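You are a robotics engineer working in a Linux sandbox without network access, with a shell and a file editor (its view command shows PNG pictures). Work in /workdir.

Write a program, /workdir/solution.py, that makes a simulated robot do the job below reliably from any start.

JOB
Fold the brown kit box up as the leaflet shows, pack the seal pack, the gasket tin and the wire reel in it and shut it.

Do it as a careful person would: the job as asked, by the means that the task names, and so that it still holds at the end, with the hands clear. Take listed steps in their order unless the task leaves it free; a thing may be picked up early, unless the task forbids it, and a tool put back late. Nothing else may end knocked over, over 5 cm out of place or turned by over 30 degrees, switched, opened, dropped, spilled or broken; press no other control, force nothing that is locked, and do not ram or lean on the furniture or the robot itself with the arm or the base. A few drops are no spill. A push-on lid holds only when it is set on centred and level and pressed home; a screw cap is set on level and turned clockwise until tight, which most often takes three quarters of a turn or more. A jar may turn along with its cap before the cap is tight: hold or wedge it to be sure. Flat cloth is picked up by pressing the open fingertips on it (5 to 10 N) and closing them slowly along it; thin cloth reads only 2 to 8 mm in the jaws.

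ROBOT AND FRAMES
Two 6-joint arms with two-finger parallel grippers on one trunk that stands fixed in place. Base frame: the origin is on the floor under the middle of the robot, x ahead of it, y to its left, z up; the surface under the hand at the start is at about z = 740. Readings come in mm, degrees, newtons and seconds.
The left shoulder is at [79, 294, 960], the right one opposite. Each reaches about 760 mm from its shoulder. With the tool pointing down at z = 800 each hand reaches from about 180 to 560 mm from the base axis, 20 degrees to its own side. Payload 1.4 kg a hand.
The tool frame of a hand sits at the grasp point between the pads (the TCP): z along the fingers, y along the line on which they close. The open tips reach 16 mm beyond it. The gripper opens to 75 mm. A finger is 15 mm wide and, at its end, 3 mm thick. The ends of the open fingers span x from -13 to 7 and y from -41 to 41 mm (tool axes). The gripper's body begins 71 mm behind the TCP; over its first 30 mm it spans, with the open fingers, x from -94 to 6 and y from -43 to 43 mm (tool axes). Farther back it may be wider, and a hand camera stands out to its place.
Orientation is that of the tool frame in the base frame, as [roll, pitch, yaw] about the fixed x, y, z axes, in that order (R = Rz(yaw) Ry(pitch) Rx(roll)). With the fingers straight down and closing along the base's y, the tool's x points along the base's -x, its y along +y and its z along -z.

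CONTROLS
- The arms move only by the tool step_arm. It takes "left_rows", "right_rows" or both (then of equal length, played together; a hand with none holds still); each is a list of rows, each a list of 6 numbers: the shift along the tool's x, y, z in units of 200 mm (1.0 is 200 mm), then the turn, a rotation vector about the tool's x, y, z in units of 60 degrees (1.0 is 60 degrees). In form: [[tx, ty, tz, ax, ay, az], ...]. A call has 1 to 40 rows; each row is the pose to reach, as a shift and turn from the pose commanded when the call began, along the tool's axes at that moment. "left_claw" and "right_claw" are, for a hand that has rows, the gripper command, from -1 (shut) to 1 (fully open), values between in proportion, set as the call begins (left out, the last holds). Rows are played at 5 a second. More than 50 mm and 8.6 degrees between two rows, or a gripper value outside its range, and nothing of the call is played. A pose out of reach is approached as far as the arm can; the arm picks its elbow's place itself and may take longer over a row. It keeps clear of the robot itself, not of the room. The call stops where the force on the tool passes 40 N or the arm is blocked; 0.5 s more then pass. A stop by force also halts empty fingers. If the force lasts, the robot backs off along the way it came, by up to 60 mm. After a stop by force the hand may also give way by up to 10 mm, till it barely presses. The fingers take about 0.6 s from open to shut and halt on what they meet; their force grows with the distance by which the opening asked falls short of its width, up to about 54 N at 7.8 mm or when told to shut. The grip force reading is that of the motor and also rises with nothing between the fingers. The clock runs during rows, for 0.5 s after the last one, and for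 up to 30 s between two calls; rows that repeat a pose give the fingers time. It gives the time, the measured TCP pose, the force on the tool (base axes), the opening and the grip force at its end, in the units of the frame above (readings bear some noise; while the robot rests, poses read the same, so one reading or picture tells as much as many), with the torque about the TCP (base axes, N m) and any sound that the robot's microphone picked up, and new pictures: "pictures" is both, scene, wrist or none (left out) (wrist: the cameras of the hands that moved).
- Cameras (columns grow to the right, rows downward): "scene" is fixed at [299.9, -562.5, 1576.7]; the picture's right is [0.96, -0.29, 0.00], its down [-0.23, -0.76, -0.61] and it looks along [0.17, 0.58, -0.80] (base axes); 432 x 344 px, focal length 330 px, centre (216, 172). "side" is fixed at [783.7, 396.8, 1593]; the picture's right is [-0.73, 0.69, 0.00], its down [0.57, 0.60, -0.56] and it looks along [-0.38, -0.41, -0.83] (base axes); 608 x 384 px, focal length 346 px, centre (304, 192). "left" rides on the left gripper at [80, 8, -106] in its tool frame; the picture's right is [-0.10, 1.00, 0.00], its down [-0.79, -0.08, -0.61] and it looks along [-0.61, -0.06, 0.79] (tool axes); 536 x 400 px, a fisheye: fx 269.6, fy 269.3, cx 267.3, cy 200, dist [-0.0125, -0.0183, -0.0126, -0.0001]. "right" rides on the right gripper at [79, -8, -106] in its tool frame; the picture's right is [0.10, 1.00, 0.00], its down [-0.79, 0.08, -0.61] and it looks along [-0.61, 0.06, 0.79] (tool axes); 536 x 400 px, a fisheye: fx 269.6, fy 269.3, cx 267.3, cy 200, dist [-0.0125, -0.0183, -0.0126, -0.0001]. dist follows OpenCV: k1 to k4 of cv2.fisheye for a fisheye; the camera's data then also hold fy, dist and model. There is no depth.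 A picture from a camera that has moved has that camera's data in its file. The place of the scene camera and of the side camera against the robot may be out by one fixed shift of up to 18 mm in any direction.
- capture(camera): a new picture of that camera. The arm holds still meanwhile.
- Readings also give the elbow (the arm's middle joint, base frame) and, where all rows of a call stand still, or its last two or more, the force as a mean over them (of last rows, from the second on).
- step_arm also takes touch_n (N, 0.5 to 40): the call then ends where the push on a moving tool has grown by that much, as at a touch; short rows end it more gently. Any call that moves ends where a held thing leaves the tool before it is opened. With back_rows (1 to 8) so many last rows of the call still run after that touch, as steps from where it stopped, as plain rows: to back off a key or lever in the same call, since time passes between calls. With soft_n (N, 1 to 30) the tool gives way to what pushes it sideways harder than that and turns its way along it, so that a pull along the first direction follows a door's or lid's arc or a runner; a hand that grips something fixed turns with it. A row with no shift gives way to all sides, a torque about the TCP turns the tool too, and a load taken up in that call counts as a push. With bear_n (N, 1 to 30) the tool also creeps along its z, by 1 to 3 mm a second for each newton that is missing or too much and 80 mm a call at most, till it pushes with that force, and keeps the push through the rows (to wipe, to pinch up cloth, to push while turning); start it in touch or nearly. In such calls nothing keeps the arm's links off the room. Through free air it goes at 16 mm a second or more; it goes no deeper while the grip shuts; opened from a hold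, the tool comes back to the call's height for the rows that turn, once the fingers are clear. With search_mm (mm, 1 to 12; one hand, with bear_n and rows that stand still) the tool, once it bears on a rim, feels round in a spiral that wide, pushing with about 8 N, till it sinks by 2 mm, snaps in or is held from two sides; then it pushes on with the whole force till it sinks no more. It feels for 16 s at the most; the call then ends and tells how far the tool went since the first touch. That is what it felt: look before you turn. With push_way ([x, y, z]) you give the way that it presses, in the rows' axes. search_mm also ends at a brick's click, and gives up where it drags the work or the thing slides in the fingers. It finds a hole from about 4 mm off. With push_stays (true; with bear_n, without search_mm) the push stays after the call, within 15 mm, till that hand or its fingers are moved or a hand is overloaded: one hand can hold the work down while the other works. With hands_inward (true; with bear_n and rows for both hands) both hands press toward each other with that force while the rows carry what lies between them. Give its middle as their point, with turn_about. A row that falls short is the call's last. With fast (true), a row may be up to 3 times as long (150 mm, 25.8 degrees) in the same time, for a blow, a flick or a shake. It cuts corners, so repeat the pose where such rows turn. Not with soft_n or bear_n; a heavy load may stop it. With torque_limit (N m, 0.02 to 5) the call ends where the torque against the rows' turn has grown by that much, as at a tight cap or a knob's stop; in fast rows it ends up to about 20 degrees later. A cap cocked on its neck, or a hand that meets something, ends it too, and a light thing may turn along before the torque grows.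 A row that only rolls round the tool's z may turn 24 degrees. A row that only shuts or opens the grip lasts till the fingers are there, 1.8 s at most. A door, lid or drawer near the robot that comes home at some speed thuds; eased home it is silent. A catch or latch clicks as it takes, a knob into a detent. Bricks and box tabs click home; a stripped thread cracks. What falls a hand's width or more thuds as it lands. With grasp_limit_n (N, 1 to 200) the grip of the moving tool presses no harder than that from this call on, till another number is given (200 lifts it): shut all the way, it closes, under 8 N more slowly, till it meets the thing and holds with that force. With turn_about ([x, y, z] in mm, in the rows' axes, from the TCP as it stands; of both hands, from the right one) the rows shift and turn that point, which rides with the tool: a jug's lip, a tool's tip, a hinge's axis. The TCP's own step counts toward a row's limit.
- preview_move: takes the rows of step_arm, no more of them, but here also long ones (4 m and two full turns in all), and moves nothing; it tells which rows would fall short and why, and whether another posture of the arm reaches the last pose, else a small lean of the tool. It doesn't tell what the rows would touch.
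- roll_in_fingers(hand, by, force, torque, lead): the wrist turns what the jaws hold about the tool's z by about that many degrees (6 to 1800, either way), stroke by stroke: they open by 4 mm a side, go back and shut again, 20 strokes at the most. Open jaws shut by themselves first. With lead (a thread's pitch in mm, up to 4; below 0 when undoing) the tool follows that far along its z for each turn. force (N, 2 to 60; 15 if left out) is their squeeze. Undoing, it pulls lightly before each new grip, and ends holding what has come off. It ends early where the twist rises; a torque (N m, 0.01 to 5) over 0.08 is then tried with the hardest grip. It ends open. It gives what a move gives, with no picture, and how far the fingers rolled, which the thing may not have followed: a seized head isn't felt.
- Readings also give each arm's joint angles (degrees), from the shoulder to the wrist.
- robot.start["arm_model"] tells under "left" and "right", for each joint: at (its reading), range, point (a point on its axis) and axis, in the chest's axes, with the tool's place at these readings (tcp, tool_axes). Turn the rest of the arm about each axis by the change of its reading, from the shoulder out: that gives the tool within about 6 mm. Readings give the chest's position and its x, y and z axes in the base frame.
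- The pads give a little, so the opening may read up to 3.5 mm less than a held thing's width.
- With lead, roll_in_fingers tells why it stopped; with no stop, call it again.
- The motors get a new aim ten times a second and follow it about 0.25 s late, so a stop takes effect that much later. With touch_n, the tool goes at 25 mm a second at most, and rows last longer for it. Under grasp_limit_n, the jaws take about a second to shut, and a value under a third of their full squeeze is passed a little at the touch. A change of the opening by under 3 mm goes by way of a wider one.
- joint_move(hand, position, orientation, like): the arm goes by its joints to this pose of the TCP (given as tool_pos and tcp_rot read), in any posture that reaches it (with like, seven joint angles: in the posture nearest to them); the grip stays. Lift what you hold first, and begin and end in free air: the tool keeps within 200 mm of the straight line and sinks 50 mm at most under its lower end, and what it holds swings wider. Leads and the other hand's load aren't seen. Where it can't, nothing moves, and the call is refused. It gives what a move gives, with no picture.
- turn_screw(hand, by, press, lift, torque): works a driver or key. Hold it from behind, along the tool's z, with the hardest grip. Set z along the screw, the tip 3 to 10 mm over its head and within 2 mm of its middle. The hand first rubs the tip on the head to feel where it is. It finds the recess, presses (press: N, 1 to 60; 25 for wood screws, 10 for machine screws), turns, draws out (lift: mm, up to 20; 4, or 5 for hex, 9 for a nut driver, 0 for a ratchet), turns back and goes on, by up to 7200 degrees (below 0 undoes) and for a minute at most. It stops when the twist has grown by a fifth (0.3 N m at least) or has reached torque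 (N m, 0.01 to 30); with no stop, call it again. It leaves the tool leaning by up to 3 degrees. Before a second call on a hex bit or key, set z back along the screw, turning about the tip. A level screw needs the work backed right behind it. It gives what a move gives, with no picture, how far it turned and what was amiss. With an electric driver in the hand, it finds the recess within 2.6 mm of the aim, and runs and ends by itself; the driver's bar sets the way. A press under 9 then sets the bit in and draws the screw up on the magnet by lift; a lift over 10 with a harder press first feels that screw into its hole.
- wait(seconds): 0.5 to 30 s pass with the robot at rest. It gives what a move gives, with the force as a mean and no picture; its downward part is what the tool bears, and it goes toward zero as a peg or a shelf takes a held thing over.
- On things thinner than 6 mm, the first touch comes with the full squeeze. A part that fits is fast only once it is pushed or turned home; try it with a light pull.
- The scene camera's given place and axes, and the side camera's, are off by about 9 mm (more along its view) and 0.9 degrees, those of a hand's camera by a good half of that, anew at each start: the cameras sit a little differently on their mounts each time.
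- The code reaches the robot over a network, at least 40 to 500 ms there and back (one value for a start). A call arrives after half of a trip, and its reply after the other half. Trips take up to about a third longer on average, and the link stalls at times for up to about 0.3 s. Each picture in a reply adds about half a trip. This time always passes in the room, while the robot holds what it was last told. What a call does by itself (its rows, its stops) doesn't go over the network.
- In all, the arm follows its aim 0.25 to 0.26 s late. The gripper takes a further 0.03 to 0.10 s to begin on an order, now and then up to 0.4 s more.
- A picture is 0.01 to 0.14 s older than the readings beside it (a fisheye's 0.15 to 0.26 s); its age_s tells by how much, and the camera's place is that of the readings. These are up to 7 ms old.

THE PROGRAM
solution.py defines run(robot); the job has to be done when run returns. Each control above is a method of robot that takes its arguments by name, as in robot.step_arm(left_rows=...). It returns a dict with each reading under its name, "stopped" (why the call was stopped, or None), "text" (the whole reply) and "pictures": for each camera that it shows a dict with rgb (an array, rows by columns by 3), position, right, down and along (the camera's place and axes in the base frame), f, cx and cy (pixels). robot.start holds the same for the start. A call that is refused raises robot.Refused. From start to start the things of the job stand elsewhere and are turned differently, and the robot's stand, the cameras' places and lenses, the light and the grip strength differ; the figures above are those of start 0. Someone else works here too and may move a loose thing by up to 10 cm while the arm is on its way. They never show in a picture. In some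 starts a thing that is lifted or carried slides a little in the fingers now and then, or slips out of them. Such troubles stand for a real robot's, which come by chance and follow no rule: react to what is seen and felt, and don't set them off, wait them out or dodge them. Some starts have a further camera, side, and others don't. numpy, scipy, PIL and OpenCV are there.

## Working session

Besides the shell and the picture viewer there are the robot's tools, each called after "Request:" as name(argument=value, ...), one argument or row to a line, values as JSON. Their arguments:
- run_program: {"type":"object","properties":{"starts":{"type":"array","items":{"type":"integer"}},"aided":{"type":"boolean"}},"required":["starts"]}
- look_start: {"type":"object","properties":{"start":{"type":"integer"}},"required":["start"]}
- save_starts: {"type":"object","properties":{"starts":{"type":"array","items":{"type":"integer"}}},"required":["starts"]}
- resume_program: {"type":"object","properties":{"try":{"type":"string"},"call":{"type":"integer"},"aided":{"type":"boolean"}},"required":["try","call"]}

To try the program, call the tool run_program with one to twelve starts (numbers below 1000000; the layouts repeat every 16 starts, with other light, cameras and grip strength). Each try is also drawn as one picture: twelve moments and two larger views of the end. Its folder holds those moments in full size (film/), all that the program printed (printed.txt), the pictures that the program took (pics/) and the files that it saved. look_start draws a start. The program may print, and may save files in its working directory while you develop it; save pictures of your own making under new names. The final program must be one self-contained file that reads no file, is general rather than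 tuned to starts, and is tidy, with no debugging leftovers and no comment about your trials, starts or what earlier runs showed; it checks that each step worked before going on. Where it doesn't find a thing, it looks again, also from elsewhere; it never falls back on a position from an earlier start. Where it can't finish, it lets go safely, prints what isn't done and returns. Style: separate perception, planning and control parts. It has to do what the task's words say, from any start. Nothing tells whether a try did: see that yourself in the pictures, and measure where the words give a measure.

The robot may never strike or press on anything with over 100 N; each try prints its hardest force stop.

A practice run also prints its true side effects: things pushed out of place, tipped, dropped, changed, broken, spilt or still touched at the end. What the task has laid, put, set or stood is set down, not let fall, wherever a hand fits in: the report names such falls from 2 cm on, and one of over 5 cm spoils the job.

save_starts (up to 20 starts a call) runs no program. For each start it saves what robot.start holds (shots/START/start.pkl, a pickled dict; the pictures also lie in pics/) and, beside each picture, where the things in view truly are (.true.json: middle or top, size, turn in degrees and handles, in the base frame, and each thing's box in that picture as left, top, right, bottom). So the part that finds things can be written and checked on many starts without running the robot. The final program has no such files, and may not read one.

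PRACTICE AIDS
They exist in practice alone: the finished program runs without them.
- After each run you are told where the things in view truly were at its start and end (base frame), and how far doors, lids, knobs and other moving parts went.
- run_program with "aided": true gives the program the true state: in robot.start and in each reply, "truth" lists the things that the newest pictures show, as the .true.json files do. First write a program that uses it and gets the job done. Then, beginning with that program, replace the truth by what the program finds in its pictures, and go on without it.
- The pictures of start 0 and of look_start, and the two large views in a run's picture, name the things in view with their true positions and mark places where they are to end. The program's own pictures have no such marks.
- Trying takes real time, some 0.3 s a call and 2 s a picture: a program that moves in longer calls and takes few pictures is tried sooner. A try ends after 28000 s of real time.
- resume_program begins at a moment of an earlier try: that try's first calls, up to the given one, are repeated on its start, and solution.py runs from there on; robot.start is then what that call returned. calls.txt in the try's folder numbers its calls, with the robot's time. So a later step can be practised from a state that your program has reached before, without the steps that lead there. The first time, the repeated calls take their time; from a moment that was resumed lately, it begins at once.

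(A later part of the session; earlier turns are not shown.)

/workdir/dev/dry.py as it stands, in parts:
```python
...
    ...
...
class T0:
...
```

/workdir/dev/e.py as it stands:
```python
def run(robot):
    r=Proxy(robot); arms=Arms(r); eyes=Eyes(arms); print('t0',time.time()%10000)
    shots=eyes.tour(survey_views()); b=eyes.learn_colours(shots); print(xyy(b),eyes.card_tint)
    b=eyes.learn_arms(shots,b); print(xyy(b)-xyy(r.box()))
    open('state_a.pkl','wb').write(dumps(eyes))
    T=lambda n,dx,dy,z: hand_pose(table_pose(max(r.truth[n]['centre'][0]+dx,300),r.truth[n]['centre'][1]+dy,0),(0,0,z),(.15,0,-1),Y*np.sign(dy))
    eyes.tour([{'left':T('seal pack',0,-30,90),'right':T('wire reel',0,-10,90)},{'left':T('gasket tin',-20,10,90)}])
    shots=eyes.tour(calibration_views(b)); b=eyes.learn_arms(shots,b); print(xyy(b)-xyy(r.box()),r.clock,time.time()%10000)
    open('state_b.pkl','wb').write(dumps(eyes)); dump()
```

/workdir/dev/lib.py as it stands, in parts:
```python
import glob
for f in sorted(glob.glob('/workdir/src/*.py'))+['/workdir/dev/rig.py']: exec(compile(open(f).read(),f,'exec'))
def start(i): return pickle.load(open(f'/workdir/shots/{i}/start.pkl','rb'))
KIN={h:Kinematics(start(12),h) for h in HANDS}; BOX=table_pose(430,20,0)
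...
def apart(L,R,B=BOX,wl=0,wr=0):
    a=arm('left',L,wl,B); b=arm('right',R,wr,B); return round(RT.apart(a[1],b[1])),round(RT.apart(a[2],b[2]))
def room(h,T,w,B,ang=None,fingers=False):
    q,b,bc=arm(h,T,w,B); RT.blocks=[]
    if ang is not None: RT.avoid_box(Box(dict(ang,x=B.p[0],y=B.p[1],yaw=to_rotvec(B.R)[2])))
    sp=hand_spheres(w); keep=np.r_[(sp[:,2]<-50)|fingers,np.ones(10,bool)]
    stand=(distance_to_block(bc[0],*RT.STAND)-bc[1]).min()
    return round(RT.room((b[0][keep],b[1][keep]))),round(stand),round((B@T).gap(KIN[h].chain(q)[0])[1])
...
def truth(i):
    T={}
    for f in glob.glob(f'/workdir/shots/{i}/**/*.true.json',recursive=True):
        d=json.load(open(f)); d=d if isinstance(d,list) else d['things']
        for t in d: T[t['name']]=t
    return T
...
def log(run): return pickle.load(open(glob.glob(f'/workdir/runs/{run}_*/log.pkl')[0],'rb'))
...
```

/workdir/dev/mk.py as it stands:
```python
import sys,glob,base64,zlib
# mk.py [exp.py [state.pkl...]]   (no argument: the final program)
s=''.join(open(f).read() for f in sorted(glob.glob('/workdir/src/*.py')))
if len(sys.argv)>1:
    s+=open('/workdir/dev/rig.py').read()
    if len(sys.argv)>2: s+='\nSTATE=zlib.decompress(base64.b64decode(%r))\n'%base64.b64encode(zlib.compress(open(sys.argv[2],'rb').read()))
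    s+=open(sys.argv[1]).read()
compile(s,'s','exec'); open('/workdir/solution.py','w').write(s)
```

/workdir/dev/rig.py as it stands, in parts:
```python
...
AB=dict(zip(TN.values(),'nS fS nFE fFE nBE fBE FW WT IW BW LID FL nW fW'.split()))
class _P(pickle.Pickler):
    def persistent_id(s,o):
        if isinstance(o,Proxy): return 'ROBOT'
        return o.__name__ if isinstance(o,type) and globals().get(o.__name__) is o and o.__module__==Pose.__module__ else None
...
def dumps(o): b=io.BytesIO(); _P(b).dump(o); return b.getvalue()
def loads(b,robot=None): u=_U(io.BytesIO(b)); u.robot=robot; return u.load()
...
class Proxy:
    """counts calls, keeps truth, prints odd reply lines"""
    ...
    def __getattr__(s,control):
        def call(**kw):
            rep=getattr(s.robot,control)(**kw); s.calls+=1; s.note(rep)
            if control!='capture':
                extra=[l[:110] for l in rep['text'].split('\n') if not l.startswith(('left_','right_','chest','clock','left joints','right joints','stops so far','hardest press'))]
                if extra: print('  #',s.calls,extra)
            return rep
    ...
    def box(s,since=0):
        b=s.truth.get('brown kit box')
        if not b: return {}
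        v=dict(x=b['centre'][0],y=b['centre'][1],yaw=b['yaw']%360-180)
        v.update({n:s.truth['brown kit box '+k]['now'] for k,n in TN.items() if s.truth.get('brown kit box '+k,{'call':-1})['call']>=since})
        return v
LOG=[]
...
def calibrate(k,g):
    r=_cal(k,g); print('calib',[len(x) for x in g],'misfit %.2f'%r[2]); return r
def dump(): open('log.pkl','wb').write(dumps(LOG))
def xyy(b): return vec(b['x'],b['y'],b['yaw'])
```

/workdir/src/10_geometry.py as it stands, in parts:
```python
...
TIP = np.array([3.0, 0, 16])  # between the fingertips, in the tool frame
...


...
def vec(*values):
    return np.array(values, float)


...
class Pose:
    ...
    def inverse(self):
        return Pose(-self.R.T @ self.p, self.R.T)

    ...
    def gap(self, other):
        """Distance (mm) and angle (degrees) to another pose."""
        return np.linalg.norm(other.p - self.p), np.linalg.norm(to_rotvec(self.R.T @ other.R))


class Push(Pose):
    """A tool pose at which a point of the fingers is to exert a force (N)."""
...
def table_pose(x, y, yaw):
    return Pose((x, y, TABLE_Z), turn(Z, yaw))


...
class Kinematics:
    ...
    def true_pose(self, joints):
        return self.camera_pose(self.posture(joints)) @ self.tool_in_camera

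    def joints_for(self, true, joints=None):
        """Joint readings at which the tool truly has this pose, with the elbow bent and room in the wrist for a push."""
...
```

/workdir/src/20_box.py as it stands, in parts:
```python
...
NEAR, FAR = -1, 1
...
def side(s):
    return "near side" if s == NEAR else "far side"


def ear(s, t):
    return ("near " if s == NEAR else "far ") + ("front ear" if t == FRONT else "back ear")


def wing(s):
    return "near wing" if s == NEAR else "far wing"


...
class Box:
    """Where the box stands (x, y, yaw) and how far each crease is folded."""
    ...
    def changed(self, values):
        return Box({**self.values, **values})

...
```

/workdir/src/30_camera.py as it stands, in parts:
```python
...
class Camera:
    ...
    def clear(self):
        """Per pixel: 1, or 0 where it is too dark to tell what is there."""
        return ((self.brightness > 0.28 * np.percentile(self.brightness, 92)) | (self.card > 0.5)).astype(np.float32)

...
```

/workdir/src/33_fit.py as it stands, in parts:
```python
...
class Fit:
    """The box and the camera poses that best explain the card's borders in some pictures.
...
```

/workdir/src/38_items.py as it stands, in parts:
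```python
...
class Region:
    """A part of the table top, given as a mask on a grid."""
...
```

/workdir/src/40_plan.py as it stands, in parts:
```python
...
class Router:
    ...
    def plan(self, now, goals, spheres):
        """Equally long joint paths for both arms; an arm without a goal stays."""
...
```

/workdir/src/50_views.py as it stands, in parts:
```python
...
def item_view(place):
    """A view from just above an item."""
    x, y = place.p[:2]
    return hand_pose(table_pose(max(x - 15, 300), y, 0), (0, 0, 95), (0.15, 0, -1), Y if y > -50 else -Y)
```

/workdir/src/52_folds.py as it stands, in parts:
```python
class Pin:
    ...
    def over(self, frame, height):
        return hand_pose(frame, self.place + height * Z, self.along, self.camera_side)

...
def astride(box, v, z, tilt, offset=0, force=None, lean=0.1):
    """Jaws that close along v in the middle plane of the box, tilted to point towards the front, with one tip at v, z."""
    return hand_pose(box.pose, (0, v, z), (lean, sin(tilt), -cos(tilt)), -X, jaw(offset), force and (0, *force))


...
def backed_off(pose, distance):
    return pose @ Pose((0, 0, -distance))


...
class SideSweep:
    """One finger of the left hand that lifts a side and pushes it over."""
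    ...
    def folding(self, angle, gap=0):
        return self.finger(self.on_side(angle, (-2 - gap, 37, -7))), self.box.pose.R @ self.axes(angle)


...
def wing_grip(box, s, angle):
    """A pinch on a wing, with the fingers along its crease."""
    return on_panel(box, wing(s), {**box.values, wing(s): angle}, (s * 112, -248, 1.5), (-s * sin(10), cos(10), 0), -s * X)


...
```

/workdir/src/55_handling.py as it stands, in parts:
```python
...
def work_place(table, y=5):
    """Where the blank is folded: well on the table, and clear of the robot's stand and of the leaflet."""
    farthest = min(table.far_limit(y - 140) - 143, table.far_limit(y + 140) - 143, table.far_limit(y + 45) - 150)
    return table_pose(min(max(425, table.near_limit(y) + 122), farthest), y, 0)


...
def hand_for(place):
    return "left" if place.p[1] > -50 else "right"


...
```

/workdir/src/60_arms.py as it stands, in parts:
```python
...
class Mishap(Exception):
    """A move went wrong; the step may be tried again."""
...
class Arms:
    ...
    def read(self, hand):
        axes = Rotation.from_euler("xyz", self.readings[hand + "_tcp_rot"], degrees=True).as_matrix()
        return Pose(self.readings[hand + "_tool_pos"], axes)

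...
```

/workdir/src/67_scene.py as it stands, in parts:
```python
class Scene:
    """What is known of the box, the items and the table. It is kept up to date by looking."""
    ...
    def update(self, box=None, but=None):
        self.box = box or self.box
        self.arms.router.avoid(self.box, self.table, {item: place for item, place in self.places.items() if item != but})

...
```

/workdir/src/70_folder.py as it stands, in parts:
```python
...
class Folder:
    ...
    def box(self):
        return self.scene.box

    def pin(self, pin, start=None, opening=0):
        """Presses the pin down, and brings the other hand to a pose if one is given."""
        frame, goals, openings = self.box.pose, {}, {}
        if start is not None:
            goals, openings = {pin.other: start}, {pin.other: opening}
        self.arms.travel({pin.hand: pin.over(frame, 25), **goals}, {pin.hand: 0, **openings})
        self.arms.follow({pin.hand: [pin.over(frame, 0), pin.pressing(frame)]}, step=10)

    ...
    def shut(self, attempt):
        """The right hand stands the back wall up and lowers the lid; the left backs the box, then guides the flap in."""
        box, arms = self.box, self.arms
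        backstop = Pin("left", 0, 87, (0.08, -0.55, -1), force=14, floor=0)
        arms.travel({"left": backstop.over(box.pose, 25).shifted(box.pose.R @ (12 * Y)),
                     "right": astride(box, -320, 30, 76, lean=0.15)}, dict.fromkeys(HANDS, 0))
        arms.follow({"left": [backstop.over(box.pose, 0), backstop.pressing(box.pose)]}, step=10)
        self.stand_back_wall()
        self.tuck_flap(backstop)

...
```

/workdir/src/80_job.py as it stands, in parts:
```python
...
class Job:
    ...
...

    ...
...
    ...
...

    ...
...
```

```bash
                                                  (68, 3, 2, 11, 11, 4), (72, 2, 2, 6, 12, 4)):
            arms.follow({"left": [guide(v, 62, (-push, lift))], "right": [lid_press(box, slope, 72, (push - 0.5, -press))]}, step=step)
        arms.follow({"left": [guide(82, 70), guide(100, 90)], "right": [lid_press(box, 3, 72, (0, -10))]}, step=12)
        arms.follow({"right": [lid_press(box, 0, 72, (0, -10))]}, step=6, hold=3)
        arms.follow({"right": [lid_press(box, 0, 72, (0, 0), v).shifted(z * Z) for v, z in ((-86, 0), (-92, 30), (-120, 90))]}, step=12)
E
cat > src/75_packer.py <<'E'


# ---------------------------------------------------------------- control: moving the items

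class Packer:
    """Picks items up and sets them down."""

    SQUEEZE = 20

    def __init__(self, arms, scene):
        self.arms, self.scene = arms, scene

    def move(self, item, targets, height):
        """Carries an item at this height to one of some places."""
        arms, scene = self.arms, self.scene
        hand = hand_for(scene.places[item])
        handling = Handling(arms.router, scene.table, hand, item)
        grasp = self.approach(item, handling)
        target = handling.setting(targets, grasp, item.width + 12)
        source = scene.places[item] @ grasp
        try:
            arms.follow({hand: [source.shifted(30 * Z), source]}, step=12, hold=2)
            arms.follow({hand: [source]}, {hand: 0}, hold=5, grasp_limit_n=self.SQUEEZE)
            self.check_hold(hand, item)
            arms.loads[hand] = load_spheres(item, grasp)
            arms.follow({hand: [source.shifted(height * Z)]}, step=15)
            self.check_hold(hand, item)
            arms.travel({hand: (target @ grasp).shifted(height * Z)})
            self.check_hold(hand, item)
            arms.follow({hand: [(target @ grasp).shifted(15 * Z)]}, step=15, hold=1)
            arms.follow({hand: [Push(target @ grasp, -1.5 * Z)]}, step=6, hold=1)
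            scene.places[item] = target
        finally:
            self.let_go(hand, item)

    def approach(self, item, handling):
        """Brings the open hand over an item and sees that it is still there. Gives the grasp."""
        arms, scene, hand = self.arms, self.scene, handling.hand
        opening = min(75, item.width + 24)
        for _ in range(3):
            guess = scene.places[item]
            scene.update(but=item)
            grasp = handling.grasp(guess, opening)
            arms.travel({hand: (guess @ grasp).shifted(60 * Z), other_hand(hand): None}, {hand: opening}, hold=2)
            place, match = find_item([scene.eyes.look(hand)], item, guess.p[:2], (130, 130))
            if match < 0.4:
                break
            scene.places[item] = place
            if np.less(place.gap(guess), (10, 15)).all():
                return grasp
        raise Mishap("the item is not there")

    def check_hold(self, hand, item):
        if self.arms.opening(hand) < item.height - 5:
            raise Mishap("the item is not in the hand")

    def let_go(self, hand, item):
        """Opens the hand and lifts it; an item that it still holds in the air is first lowered until it rests."""
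        arms = self.arms
        here = arms.tool(hand)
        if arms.opening(hand) > item.height - 5 and len(arms.loads[hand]) and here(TIP)[2] > TABLE_Z + 15:
            with suppress(Mishap):
                arms.follow({hand: [here.shifted((TABLE_Z + 4 - here(TIP)[2]) * Z)]}, step=5, touch_n=4)
            here = arms.tool(hand)
        arms.loads[hand] = np.zeros((0, 4))
        arms.follow({hand: [here]}, {hand: min(75, max(arms.opening(hand), item.width) + 12)}, hold=3, grasp_limit_n=200)
        arms.follow({hand: [backed_off(here, 25), backed_off(here, 25).shifted(50 * Z)]}, step=15)
        self.scene.update()
E
cat > src/80_job.py <<'E'


# ---------------------------------------------------------------- control: the job

class Job:
    """The steps of the job in their order. Each is checked by eye, and tried again if it has not worked."""

    def __init__(self, robot):
        self.arms = Arms(robot)
        self.scene = Scene(self.arms)
        self.folder, self.packer = Folder(self.arms, self.scene), Packer(self.arms, self.scene)

    def steps(self):
        return [("find the blank and the items", self.scene.survey), ("make room", self.make_room),
                ("lay the blank ready", self.lay_ready), ("crease the sides", self.crease_sides),
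                ("raise the sides", self.raise_sides), ("fold the ears in", self.fold_ears),
                ("raise the front wall", self.raise_front), ("lock the inner wall", self.lock_front),
                ("raise the back wall", self.raise_back), ("fold the wings", self.fold_wings),
                ("fold the flap", self.fold_flap), ("pack the items", self.pack), ("shut the lid", self.shut)]

    def achieve(self, done, move, expected, tries=3):
        """Repeats a move, which should give the expected angles, until the box is seen to be done."""
        for attempt in range(tries):
            if done(self.scene.box):
                return
            try:
                move(attempt)
            except Mishap:
                self.arms.let_go()
            self.scene.inspect(expected)
        if not done(self.scene.box):
            raise Failed(f"it did not work in {tries} tries")

    def handle(self, item, done, targets, height):
        """Moves an item until it is seen to lie well."""
        for _ in range(5):
            if done(self.scene.places[item]):
                return
            with suppress(Mishap):
                self.packer.move(item, targets(), height)
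            self.scene.locate(item)
        if not done(self.scene.places[item]):
            raise Failed(f"the {item.name} could not be moved")

    def make_room(self):
        scene = self.scene
        needed = needed_room(scene.box, work_place(scene.table))
        for item in ITEMS:
            def spots():
                found = parking_spots(item, scene.places, scene.table, needed)
                if not found:
                    raise Failed(f"there is no room for the {item.name}")
                return [Pose(spot, turn(Z, yaw) @ scene.places[item].R) for spot in found[:12:4] for yaw in (0, 40, -40, 90, -90)]
            self.handle(item, lambda place: needed.distance(place.p) > radius_of(item) - 4, spots, 35)

    def drag_to(self, goal):
        def there(box):
            return np.less(np.abs((box["x"] - goal.p[0], box["y"] - goal.p[1], box["yaw"])), (6, 15, 3)).all()
        self.achieve(there, lambda attempt: self.folder.drag(goal), {}, 4)

    def lay_ready(self):
        self.drag_to(work_place(self.scene.table))
        self.scene.calibrate()

    def crease_sides(self):
        self.achieve(lambda box: flap_height(box) > 14, self.folder.lift_lid, {"back wall": 0, "lid": 11, "flap": 2}, 6)
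        self.achieve(lambda box: min(box[side(NEAR)], box[side(FAR)]) > 13, self.folder.crease_sides,
                     {side(NEAR): 22, side(FAR): 22, "lid": 11, "flap": 17, "y": self.scene.box["y"] + 15})

    def raise_sides(self):
        for s in (FAR, NEAR):
            self.achieve(lambda box: box[side(s)] > 75, partial(self.folder.raise_side, s), {side(s): 82})
        box = self.scene.box
        if box["x"] < 416:
            self.drag_to(table_pose(422, 20, 0))

    def fold_ears(self):
        for t, least, rest in ((FRONT, 72, 85), (BACK, 84, 91)):
            for s in (FAR, NEAR):
                self.achieve(lambda box: box[ear(s, t)] > least, partial(self.folder.fold_ear, s, t), {ear(s, t): rest, side(s): 84})

    def raise_front(self):
        self.achieve(lambda box: box["front wall"] > 4, self.folder.crease_front, {"front wall": 10})
        self.achieve(lambda box: box["front wall"] > 35, self.folder.raise_front, {"front wall": 52, "wall top": 34, "inner wall": 14})

    def lock_front(self):
        locked = {"front wall": 90, "wall top": 81, "inner wall": 99, side(NEAR): 89, side(FAR): 89,
                  ear(NEAR, FRONT): 90, ear(FAR, FRONT): 90}
        self.achieve(lambda box: box["front wall"] > 83 and box["wall top"] + box["inner wall"] > 165, self.folder.lock_front, locked)

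    def raise_back(self):
        self.achieve(lambda box: box["back wall"] + box["lid"] > 40, self.folder.raise_back, {"back wall": 30, "lid": 23, "flap": 10})

    def attitude(self):
        return {name: self.scene.box[name] for name in ("back wall", "lid")}

    def fold_wings(self):
        for s in (NEAR, FAR):
            self.achieve(lambda box: box[wing(s)] > 70, partial(self.folder.fold_wing, s), {wing(s): 84, **self.attitude()})
        for s in (FAR, NEAR):
            with suppress(Mishap):
                self.folder.set_wing(s, 0)
            self.scene.inspect({wing(s): 90, **self.attitude()})

    def fold_flap(self):
        self.achieve(lambda box: box["flap"] > 40, self.folder.fold_flap, {"back wall": 6, "lid": 22, "flap": 52})

    def pack(self):
        scene = self.scene
        for item in ITEMS:
            def spots():
                yaws = range(0, 360, 20 if is_round(item) else 180)
                return [scene.box.pose @ Pose((*SPOTS[item], CARD), turn(Z, yaw)) for yaw in yaws]
            self.handle(item, lambda place: is_packed(item, place, scene.box), spots, 70)
        scene.inspect(self.attitude())

    def shut(self):
        self.achieve(lambda box: box["back wall"] + box["lid"] > 174, self.folder.shut, {"back wall": 88, "lid": 94, "flap": 85})


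def run(robot):
    job = Job(robot)
    steps = job.steps()
    try:
        while steps:
            steps[0][1]()
            del steps[0]
    except (Failed, Mishap, robot.Refused) as trouble:
        print(f"Not done: {', '.join(name for name, _ in steps)} ({trouble}).")
        job.arms.let_go()
    with suppress(Mishap, robot.Refused):
        job.arms.travel(dict.fromkeys(HANDS), dict.fromkeys(HANDS, 75))
E
python3 - <<'E'
s=open('/workdir/src/10_geometry.py').read()
s=s.replace("from functools import cached_property","from contextlib import contextmanager, suppress\nfrom functools import cached_property, partial")
s=s.replace('''# ---------------------------------------------------------------- geometry
''','''def other_hand(hand):
    return HANDS[1 - HANDS.index(hand)]


# ---------------------------------------------------------------- geometry
''')
open('/workdir/src/10_geometry.py','w').write(s)
s=open('/workdir/src/52_folds.py').read()
s=s.replace("hand, HANDS[1 - HANDS.index(hand)]","hand, other_hand(hand)")
open('/workdir/src/52_folds.py','w').write(s)
s=open('/workdir/src/60_arms.py').read()
s=s.replace('''    def play(self,''','''    def withdraw(self, hand):
        """Eases a hand where it is, opens it a little and draws it back."""
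        here = self.tool(hand)
        for path, hold in (([here], 2), ([backed_off(here, 30), backed_off(here, 50).shifted(25 * Z)], 0)):
            with suppress(Mishap):
                self.follow({hand: path}, {hand: min(75, self.opening(hand) + 20 * hold)}, 15, hold, grasp_limit_n=200)

    def let_go(self):
        """Withdraws both hands, the higher one first."""
        for hand in sorted(HANDS, key=lambda hand: -self.tool(hand).p[2]):
            self.withdraw(hand)

    def play(self,''')
open('/workdir/src/60_arms.py','w').write(s)
E
cat > dev/dry.py <<'E'
exec(open('/workdir/dev/lib.py').read())
import inspect as _i
class DryRobot:
    def __init__(s,i): s.start=start(i)
STAT={}
def note(**k):
    f=[x.function for x in _i.stack(0) if x.filename.endswith(('70_folder.py','75_packer.py','67_scene.py')) and x.function not in('pin','pinned','pinch','release','unpin','__enter__')]
    d=STAT.setdefault((f[-1] if f else '?')+TAG[0],{})
    for n,v in k.items(): d[n]=min(d.get(n,1e9),v)
TAG=['']
class DryArms(Arms):
    def __init__(s,r):
        Arms.__init__(s,r); s.q={h:Arms.joints(s,h) for h in HANDS}; s.qc=dict(s.q); s.w={h:75 for h in HANDS}; s.t=0
    def joints(s,h): return s.q[h]
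    def opening(s,h): return s.w[h]
    def wait(s,t): s.t+=t
    def check(s,**more):
        b={h:s.router.body(h,s.q[h],hand_spheres(s.w[h])) for h in HANDS}; c={h:s.router.body(h,s.qc[h],hand_spheres(s.w[h])) for h in HANDS}
        big={h:(b[h][0][b[h][1]>12],b[h][1][b[h][1]>12]) for h in HANDS}
        lf=s.router.blocks[-1]
        note(apart=min(s.router.apart(b['left'],b['right']),s.router.apart(c['left'],c['right'])),stand=min((distance_to_block(x[0],*Router.STAND)-x[1]).min() for x in b.values()),
             table=min((x[0][:,2]-740-x[1]).min() for x in big.values()),leaf=min((distance_to_block(lf[0](x[0]),*lf[1:])-x[1]).min() for x in b.values()),**more); return b
    def follow(s,paths,openings=None,step=30,hold=0,**o):
        for h,w in (openings or {}).items(): s.w[h]=max(w,2.6) if 'grasp_limit_n' not in o else max(w,40)
        for k in range(max(len(p) for p in paths.values())):
            for h,p in paths.items():
                if k<len(p):
                    K=s.kinematics[h]; q=K.joints_for(p[k],s.q[h]); j=np.abs(q-s.q[h]).max(); s.q[h]=q; s.qc[h]=q+K.strain(q,p[k]); T=K.true_pose(q)
                    note(mm=-np.linalg.norm(T(TIP)-p[k](TIP)),deg=-T.gap(p[k])[1],jump=-j)
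            s.check()
    def travel(s,goals,openings=None,hold=1):
        want=goals; goals={h:s.router.rest(h) if p is None else s.kinematics[h].joints_for(p) for h,p in goals.items()}
        sp={h:np.vstack([hand_spheres(max(s.w[h],(openings or {}).get(h,0))),s.loads[h]]) for h in HANDS}; plan=s.router.plan(s.q,goals,sp); s.w.update(openings or {})
        for h,p in want.items():
            if p: T=s.kinematics[h].true_pose(goals[h]); note(mm=-np.linalg.norm(T(TIP)-p(TIP)),deg=-T.gap(p)[1])
        for k in range(len(plan['left'])):
            s.q={h:plan[h][k] for h in HANDS}; s.qc=dict(s.q); b=s.check(); note(trav=min(s.router.room(b[h]) for h in goals))
class T0:
    edge=(190,0); foot=(700,0); near_limit=Table.near_limit; far_limit=Table.far_limit; clutter=Region(np.zeros(Region.GRID.shape[:2])); not_bare=Region(Region.GRID[...,0]<220)
def dry_job(i,x,y,yaw=0,foot=(700,0),**ang):
    job=Job.__new__(Job); job.arms=A=DryArms(DryRobot(i)); job.scene=S=Scene(A); job.folder=Folder(A,S); job.packer=Packer(A,S)
    S.table=T0(); S.table.foot=foot; S.update(Box(dict(x=x,y=y,yaw=yaw,**ang))); STAT.clear()
    def ins(expected=None):
        S.update(S.box.changed(expected or {})); TAG[0]=''; A.travel(box_views(S.box)[0],dict.fromkeys(HANDS,75))
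    S.inspect=ins; return job
def report():
    for k,d in STAT.items():
        lim=dict(apart=30,stand=10,table=4,leaf=8,mm=-2,deg=-6,jump=-45,trav=3); bad={n:round(v) for n,v in d.items() if v<lim[n]}
        if bad: print('  ',k,bad)
E
cat > /tmp/t.py <<'E'
exec(open('/workdir/dev/dry.py').read())
for x,y,foot in ((425,5,(700,0)),(390,5,(545,0)),(468,5,(700,0))):
    t=time.time(); job=dry_job(12,x,y,foot=foot)
    for name,f in job.steps()[3:]:
        if 'pack' not in name: f()
    print(x,y,round(time.time()-t)); report()
E
python3 /tmp/t.py
```

```text
425 5 44
   ? {'trav': -5}
   crease_sides {'deg': -9, 'apart': 10}
   raise_side {'apart': 18}
   fold_wing {'mm': -8, 'deg': -31}
   shut {'table': -8, 'trav': -11, 'jump': -47}
390 5 44
   ? {'trav': -5}
   crease_sides {'apart': 7}
   raise_side {'apart': 18, 'stand': 4}
   fold_wing {'mm': -7, 'deg': -27}
   shut {'table': -9, 'trav': -12, 'jump': -46}
468 5 51
   ? {'trav': -5}
   crease_sides {'deg': -17, 'apart': 12, 'jump': -51}
   raise_side {'apart': 18}
   fold_ear {'deg': -9}
   raise_back {'deg': -10}
   fold_wing {'deg': -28}
   set_wing {'deg': -6}
   shut {'table': -2, 'trav': -4, 'jump': -48}/workdir/src/38_items.py:82: RuntimeWarning: overflow encountered in multiply
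  self.distances = self.CELL * cv2.distanceTransform((mask == 0).astype(np.uint8), cv2.DIST_L2, 5)
```

```bash
cd /workdir; sed -i 's/self.distances = self.CELL \* cv2.distanceTransform((mask == 0).astype(np.uint8), cv2.DIST_L2, 5)/self.distances = self.CELL * cv2.distanceTransform((mask == 0).astype(np.uint8), cv2.DIST_L2, 5).clip(0, 1000)/' src/38_items.py
python3 - <<'E'
s=open('/workdir/dev/dry.py').read()
s=s.replace('''    for n,v in k.items(): d[n]=min(d.get(n,1e9),v)''','''    ln=[x.lineno for x in _i.stack(0) if f and x.function==f[-1]]
    for n,v in k.items(): d[n]=min(d.get(n,(1e9,)),(v,ln[0] if ln else 0,KK[0]))''').replace("TAG=['']","TAG=['']; KK=[0]")
s=s.replace("            for h,p in paths.items():\n                if k<","            KK[0]=k\n            for h,p in paths.items():\n                if k<").replace("            s.q={h:plan","            KK[0]=f't{k}/{len(plan[\"left\"])}'; s.q={h:plan")
s=s.replace("(v,ln[0] if ln else 0,KK[0])","(v,ln[0] if ln else 0,str(KK[0]))").replace("bad={n:round(v) for n,v in d.items() if v<lim[n]}","bad={n:f'{v[0]:.0f}@{v[1]}:{v[2]}' for n,v in d.items() if v[0]<lim[n]}")
s=s.replace("        want=goals;","        KK[0]='goal'; want=goals;")
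open('/workdir/dev/dry.py','w').write(s)
E
sed -i 's/((425,5,(700,0)),(390,5,(545,0)),(468,5,(700,0)))/((425,5,(700,0)),(425,27,(700,0)),(468,5,(700,0)))/' /tmp/t.py; python3 /tmp/t.py; grep -n "" src/70_folder.py | sed -n '82,112p' | cut -c1-110
```

```text
425 5 44
   ? {'trav': '-5@0:t0/10'}
   crease_sides {'deg': '-9@96:5', 'apart': '10@92:2'}
   raise_side {'apart': '18@115:0'}
   fold_wing {'mm': '-8@187:goal', 'deg': '-31@187:goal'}
   shut {'table': '-8@222:t18/19', 'trav': '-11@222:t18/19', 'jump': '-47@225:1'}
425 27 44
   ? {'trav': '-5@0:t0/10'}
   crease_sides {'deg': '-10@96:5', 'apart': '11@92:2'}
   raise_side {'apart': '18@115:0'}
   raise_back {'deg': '-8@177:5'}
   fold_wing {'mm': '-9@187:goal', 'deg': '-37@187:goal', 'stand': '10@188:0'}
   shut {'table': '-7@222:t18/19', 'trav': '-10@222:t18/19', 'jump': '-52@225:1'}
468 5 49
   ? {'trav': '-5@0:t0/10'}
   crease_sides {'deg': '-17@96:5', 'apart': '12@92:2', 'jump': '-51@100:0'}
   raise_side {'apart': '18@115:0'}
   fold_ear {'deg': '-9@126:6'}
   raise_back {'deg': '-10@177:5'}
   fold_wing {'deg': '-28@187:goal'}
   set_wing {'deg': '-6@199:goal'}
   shut {'table': '-2@225:0', 'trav': '-4@222:t8/18', 'jump': '-48@225:1'}
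82:
83:    def crease_sides(self, attempt):
84:        """Takes the lid as a lever and rolls the blank against each side in turn, so that these stay off t
85:        box, arms, hand = self.box, self.arms, "right"
86:        pin = Pin("left", 0, -10, (0.08, -0.33, -1), Y)
87:        self.pin(pin, astride(box, -340, 30, 45, -38), 75)
88:        arms.follow({hand: [astride(box, v, z, 45, -38) for v, z in ((-335, 6), (-305, 6), (-290, 50))] + [
89:                    step=20)
90:        self.pinch(hand, lid_handle(box, 57), 1.5)
91:        arms.follow({hand: [lid_handle(box, angle, 3, 1) for angle in (65, 75, 90)]}, step=25)
92:        self.unpin(pin)
93:        for s, lean, top in ((FAR, 14, 48), (NEAR, 38, np.interp(box["x"], (390, 405), (42, 48)))):
94:            pin = Pin("left", s * 110, 15, (0.1, -0.55, -1), Y)
95:            self.pin(pin)
96:            arms.follow({hand: [lid_lever(box, s, angle, lean, 2.5) for angle in np.linspace(8, top, 6)]}, 
97:            arms.wait(4)
98:            arms.follow({hand: [lid_lever(box, s, 36, lean), lid_lever(box, s, 24, lean, -1)]})
99:            self.unpin(pin)
100:            arms.follow({hand: [lid_lever(box, s, 12, lean + 12 * s), lid_lever(box, s, 0, lean + 24 * s)]
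101:        pin = Pin("left", 0, 20, (0.08, -0.5, -1), Y, 14)
102:        self.pin(pin)
103:        arms.follow({hand: [lid_handle(box, angle, bend=max(0, 50 - angle)) for angle in (75, 60, 45, 30, 
104:        arms.wait(2)
105:        self.release(hand, lid_handle(box, 12, bend=30), 40)
106:        self.unpin(pin)
107:
108:    def raise_side(self, s, attempt):
109:        box, arms, sweep = self.box, self.arms, SideSweep(self.box, s)
110:        pin = Pin("right", -55 if s == FAR else 20, -20, (0.1, 0.62, -1), force=20)
111:        with self.pinned(pin, sweep.outside(142, 27, 45), sweep.OPENING) as hand:
112:            arms.follow({hand: [sweep.outside(142, 27, 5)]}, step=10, hold=1)
```

```bash
cd /workdir; cat > /tmp/t.py <<'E'
exec(open('/workdir/dev/lib.py').read())
K=KIN['right']; print(K.limits.T)
def f(T,q=None):
    q=K.joints_for(T,q); A=K.true_pose(q); return q,'%.0f mm %.0f deg'%(np.linalg.norm(A(TIP)-T(TIP)),A.gap(T)[1])
for x,y in ((425,25),(468,25)):
    b=Box({'x':x,'y':y,'back wall':30,'lid':23})
    for s in (NEAR,FAR):
        for a,back in ((12,70),(12,0),(25,70),(25,0),(155,0)) if s<0 else ((0,70),(0,0),(145,0),(85,90)): print(x,s,a,back,*f(backed_off(wing_grip(b,s,a),back)))
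for x,y in ((425,0),(425,25),(425,50),(468,25)):
    b=Box({'x':x,'y':y}); q=None
    for v,z,t in ((-300,45,76),(-280,26,76),(-240,25,76),(-205,24,76),(-150,26+20,76),(-83,53,72)):
        q,m=f(astride(b,v,z,t,lean=.15),q); print(x,y,v,q,m)
b=Box({'x':425,'y':25}); B=b.pose
for s in (FAR,NEAR):
  for v,t in ((-20,.62),(-30,.62),(-20,.75),(-28,.72)):
    sw=SideSweep(b,s); pin=Pin("right", -55 if s == FAR else 20, v, (0.1, t, -1), force=20)
    print(s,v,t,[apart(B.inverse()@sw.folding(a)[0],Push(B.inverse()@pin.over(B,0),(0,0,-20)),B,50,0) for a in (95,142)],room('right',Push(B.inverse()@pin.over(B,0),(0,0,-20)),0,B))
E
python3 /tmp/t.py
```

```text
[[-148.  -88.    2.  -88.    2. -118.]
 [ 173.  118.  175.   88.  178.  118.]]
425 -1 12 70 [  23.7  -37.1  149.    37.8   79.6 -116. ] 1 mm 24 deg
425 -1 12 0 [  28.4  -17.5  149.    24.8   77.2 -116. ] 0 mm 20 deg
425 -1 25 70 [  19.5  -31.2  142.9   42.5   72.1 -116. ] 0 mm 14 deg
425 -1 25 0 [  24.3  -17.6  149.    23.9   69.8 -116. ] 0 mm 8 deg
425 -1 155 0 [  9.5  31.   93.3  60.3  56.4 -19.9] 0 mm 0 deg
425 1 0 70 [-9.1 71.  28.  86.  25.4 -4.9] 8 mm 32 deg
425 1 0 0 [ 2.  69.7 28.  79.8 52.2  3.3] 0 mm 11 deg
425 1 145 0 [  14.1   18.9  109.8   30.6   65.4 -116. ] 0 mm 8 deg
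425 1 85 90 [  9.   44.9  43.3  86.   63.2 -74.6] 0 mm 2 deg
468 -1 12 70 [  18.6  -26.6  145.2   29.6   76.7 -116. ] 1 mm 27 deg
468 -1 12 0 [  23.4  -11.6  149.    12.4   74.8 -116. ] 0 mm 21 deg
468 -1 25 70 [  16.3  -20.5  137.2   37.5   71.2 -116. ] 0 mm 16 deg
468 -1 25 0 [  21.    -8.6  143.3   19.3   69.4 -116. ] 0 mm 11 deg
468 -1 155 0 [  8.6  40.4  77.9  67.   56.5 -21. ] 0 mm 0 deg
468 1 0 70 [-3.5 63.8 28.  70.1 50.8  9.2] 1 mm 26 deg
468 1 0 0 [ 1.3 69.8 28.  68.9 51.8  9.6] 1 mm 20 deg
468 1 145 0 [  12.7   27.1   98.    34.1   65.1 -116. ] 0 mm 9 deg
468 1 85 90 [  8.2  52.9  29.2  86.   63.1 -73.4] 0 mm 8 deg
425 0 -300 [-25.4  73.7  66.5  86.   21.4 -50.6] 0 mm 1 deg
425 0 -280 [-22.8  75.5  68.3  80.7  19.6 -48.3] 0 mm 0 deg
425 0 -240 [-17.5  69.   80.6  62.   16.3 -34.9] 0 mm 0 deg
425 0 -205 [-12.7  63.5  91.6  40.2  14.4 -18. ] 0 mm 0 deg
425 0 -150 [ -4.7  53.6 108.5   1.8  14.4  14.6] 0 mm 0 deg
425 0 -83 [  5.8  49.6 115.9 -24.   23.   38. ] 0 mm 0 deg
425 25 -300 [-22.1  71.5  71.5  80.2  19.1 -46.9] 0 mm 0 deg
425 25 -280 [-19.5  71.4  76.1  69.7  17.5 -40.6] 0 mm 0 deg
425 25 -240 [-14.1  64.9  88.5  47.1  14.8 -23.3] 0 mm 0 deg
425 25 -205 [-9.1 60.1 99.4 21.7 13.8 -3.3] 0 mm 0 deg
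425 25 -150 [ -1.   53.  112.9 -14.8  15.9  27.8] 0 mm 0 deg
425 25 -83 [  9.5  50.4 116.4 -31.4  25.4  44.7] 0 mm 0 deg
425 50 -300 [-18.9  67.4  79.   69.   17.1 -38.8] 0 mm 0 deg
425 50 -280 [-16.2  67.2  83.8  56.5  15.7 -30.5] 0 mm 0 deg
425 50 -240 [-10.5  61.2  96.4  29.4  13.9  -9.4] 0 mm 0 deg
425 50 -205 [ -5.4  57.9 106.1   2.6  14.2  11.7] 0 mm 0 deg
425 50 -150 [  2.8  53.4 115.5 -27.9  18.   38.4] 0 mm 0 deg
425 50 -83 [ 13.1  51.4 116.  -36.8  28.   50.2] 0 mm 0 deg
468 25 -300 [-20.1  79.3  53.   86.   17.8 -41.8] 0 mm 0 deg
468 25 -280 [-17.7  78.2  59.3  74.7  16.4 -35.4] 0 mm 0 deg
468 25 -240 [-12.7  70.5  74.7  50.4  14.4 -18.1] 0 mm 0 deg
468 25 -205 [-8.2 65.3 86.5 25.8 13.9  0.4] 0 mm 0 deg
468 25 -150 [ -0.9  57.9 100.   -7.1  15.9  28.1] 0 mm 0 deg
468 25 -83 [  8.5  55.1 103.6 -21.8  24.8  43.1] 0 mm 0 deg
1 -20 0.62 [(26, 43), (18, 36)] (49, 30, 0)
1 -30 0.62 [(33, 52), (26, 46)] (49, 30, 0)
1 -20 0.75 [(35, 59), (27, 53)] (44, 33, 0)
1 -28 0.72 [(38, 62), (31, 57)] (45, 32, 0)
-1 -20 0.62 [(63, 82), (39, 75)] (49, 103, 0)
-1 -30 0.62 [(68, 91), (45, 84)] (49, 103, 0)
-1 -20 0.75 [(69, 94), (47, 87)] (44, 104, 0)
-1 -28 0.72 [(72, 98), (50, 91)] (45, 104, 0)
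```

```bash
cd /workdir; df -h . | tail -1; python3 - <<'E'
s=open('/workdir/src/70_folder.py').read()
s=s.replace('''        pin = Pin("left", 0, -10, (0.08, -0.33, -1), Y)
        self.pin(pin, astride(box, -340''','''        pin = Pin("left", 0, 5, (0.08, -0.45, -1), Y)
        self.pin(pin, astride(box, -340''')
s=s.replace('''20, -20, (0.1, 0.62, -1), force=20)''','''20, -22, (0.1, 0.72, -1), force=20)''')
s=s.replace("astride(box, -320, 30, 76, lean=0.15)","astride(box, -300, 45, 76, lean=0.15)")
open('/workdir/src/70_folder.py','w').write(s)
s=open('/workdir/dev/rig.py').read()
s=s.replace("if extra: print('  #',s.calls,extra)","if extra: say('  #',s.calls,extra)")
s=s.replace("print('calib',","say('calib',")
s=s.replace("class _P(",'''def say(*a,**k):
    if DEV[0]:
        with open('dev.txt','a') as f: print(*a,file=f,**k)
    else: print(*a,**k)
DEV=[False]
class _P(''')
s+='''
INS=[]; FITS=[]
_ins=Scene.inspect; _fit=Fit.__init__
def fit_init(s,*a,**k): _fit(s,*a,**k); FITS.append(s)
Fit.__init__=fit_init
def inspect(s,expected=None):
    r=s.arms.robot; n=len(LOG); before=s.box; c=r.calls; FITS.clear()
    try: _ins(s,expected)
    finally:
        T=r.box(c); q=[f.quality for f in FITS if f.box is s.box]
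        INS.append(dict(shots=list(range(n,len(LOG))),before=before,expected=expected or {},box=s.box,truth=r.box()))
        show=[k for k in Box.NAMES[3:] if k in (expected or {}) or k in T and abs(T[k]-s.box[k])>3.5]
        say(f'[{r.calls}] t{r.clock:.0f} n{len(LOG)-n} q%.2f'%(q[0] if q else -max(f.quality for f in FITS)),'at %.0f,%.0f,%.1f'%tuple(xyy(s.box)),
            'err %.1f,%.1f,%.1f'%tuple(xyy(s.box)-xyy(r.box())) if T else '',' '.join(f"{AB[k]}={s.box[k]:.0f}/{T.get(k,np.nan):.0f}" for k in show))
Scene.inspect=inspect
_loc=Scene.locate
def locate(s,item):
    n=len(LOG); c=_loc(s,item); t=s.arms.robot.truth.get(item.name)
    say(f'[{s.arms.robot.calls}] n{len(LOG)-n}',item.name,s.places[item].p[:2],'true',t and vec(*t['centre'])); return c
Scene.locate=locate
_mi=Mishap.__init__
def mi(s,*a):
    _mi(s,*a); f=sys._getframe(1); ch=[]
    while f and len(ch)<4: ch.append(f'{f.f_code.co_name}:{f.f_lineno}'); f=f.f_back
    say('  MISHAP',a,ch)
Mishap.__init__=mi
def dump(): open('log.pkl','wb').write(dumps(LOG)); open('ins.pkl','wb').write(dumps(INS))
def dev_run(robot,last=99,hook=None):
    import traceback
    DEV[0]=True; r=Proxy(robot); k=0; t0=time.time()
    if 'STATE' in globals(): job,k,r.calls,r.truth=loads(STATE,r)
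    else: job=Job(r)
    try:
        if hook: hook(job)
        for k,(name,step) in list(enumerate(job.steps()))[k:last+1]:
            open(f'state_{k}.pkl','wb').write(dumps((job,k,r.calls,r.truth))); say(f'== {k} {name} call {r.calls} real {time.time()-t0:.0f}'); step()
        else: k+=1; open(f'state_{k}.pkl','wb').write(dumps((job,k,r.calls,r.truth)))
    except Exception as e:
        say(traceback.format_exc()[-900:] if not isinstance(e,Failed) else ('FAILED',e))
    say(f'== end {k} call {r.calls} clock {r.clock:.0f} real {time.time()-t0:.0f}'); print('reached',k); dump()
'''
open('/workdir/dev/rig.py','w').write(s)
open('/workdir/dev/e.py','w').write('def run(robot): dev_run(robot,5)\n')
E
cat > /tmp/t.py <<'E'
exec(open('/workdir/dev/dry.py').read())
for i,foot,edge in ((0,(700,0),330),(3,(600,0),215),(11,(556,.14),192),(15,(538,-.08),188),(1,(694,0),328),(10,(700,0),350)):
    T=truth(i); b=T['brown kit box']; t=time.time()
    job=dry_job(i,*b['centre'][:2],b['yaw']%360-180,foot=foot); S=job.scene; S.table.edge=(edge,0); S.table.not_bare=Region((Region.GRID[...,0]<edge+10)|(Region.GRID[...,0]>foot[0]+foot[1]*Region.GRID[...,1]-10))
    S.places={it:table_pose(*T[it.name]['centre'][:2],T[it.name].get('yaw',0)) for it in ITEMS}; p0=dict(S.places); S.update()
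    S.locate=lambda it: S.arms.travel({hand_for(S.places[it]):item_view(S.places[it]),other_hand(hand_for(S.places[it])):None}); S.eyes.look=lambda h:None
    find_item=lambda c,it,near,reach:(S.places[it],1)
    job.make_room(); job.drag_to(work_place(S.table))
    print(i,xyy(S.box),[(p0[it].p[:2],S.places[it].p[:2]) for it in ITEMS if p0[it] is not S.places[it]])
    S.update(S.box.changed({'y':25,side(1):89,side(-1):89,**{ear(s,t):90 for s in(1,-1) for t in (1,-1)},'front wall':90,'wall top':81,'inner wall':99,'back wall':6,'lid':22,'flap':52,wing(1):90,wing(-1):90}))
    job.pack(); print(round(time.time()-t)); report()
E
python3 /tmp/t.py
```

```text
/dev/vda        252G  2.7G   79G   4% /
0 [452.   5.   0.] [(array([ 470., -361.]), array([ 400., -430.]))]
18
3 [425.   5.   0.] [(array([330., 199.]), array([400., 330.])), (array([448., 172.]), array([500., 320.]))]
15
11 [394.1   5.    0. ] [(array([272., 235.]), array([370., 330.])), (array([443., 264.]), array([470., 320.]))]
13
15 [383.4   5.    0. ] []
11
1 [450.   5.   0.] [(array([503., 232.]), array([410., 330.])), (array([624., 199.]), array([600., 280.]))]
24
10 [472.   5.   0.] [(array([ 525., -344.]), array([ 440., -430.]))]
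23
```

```bash
cd /workdir; echo 'def run(robot): dev_run(robot)' > dev/e.py; python3 dev/mk.py dev/e.py
```

```text
(no output)
```

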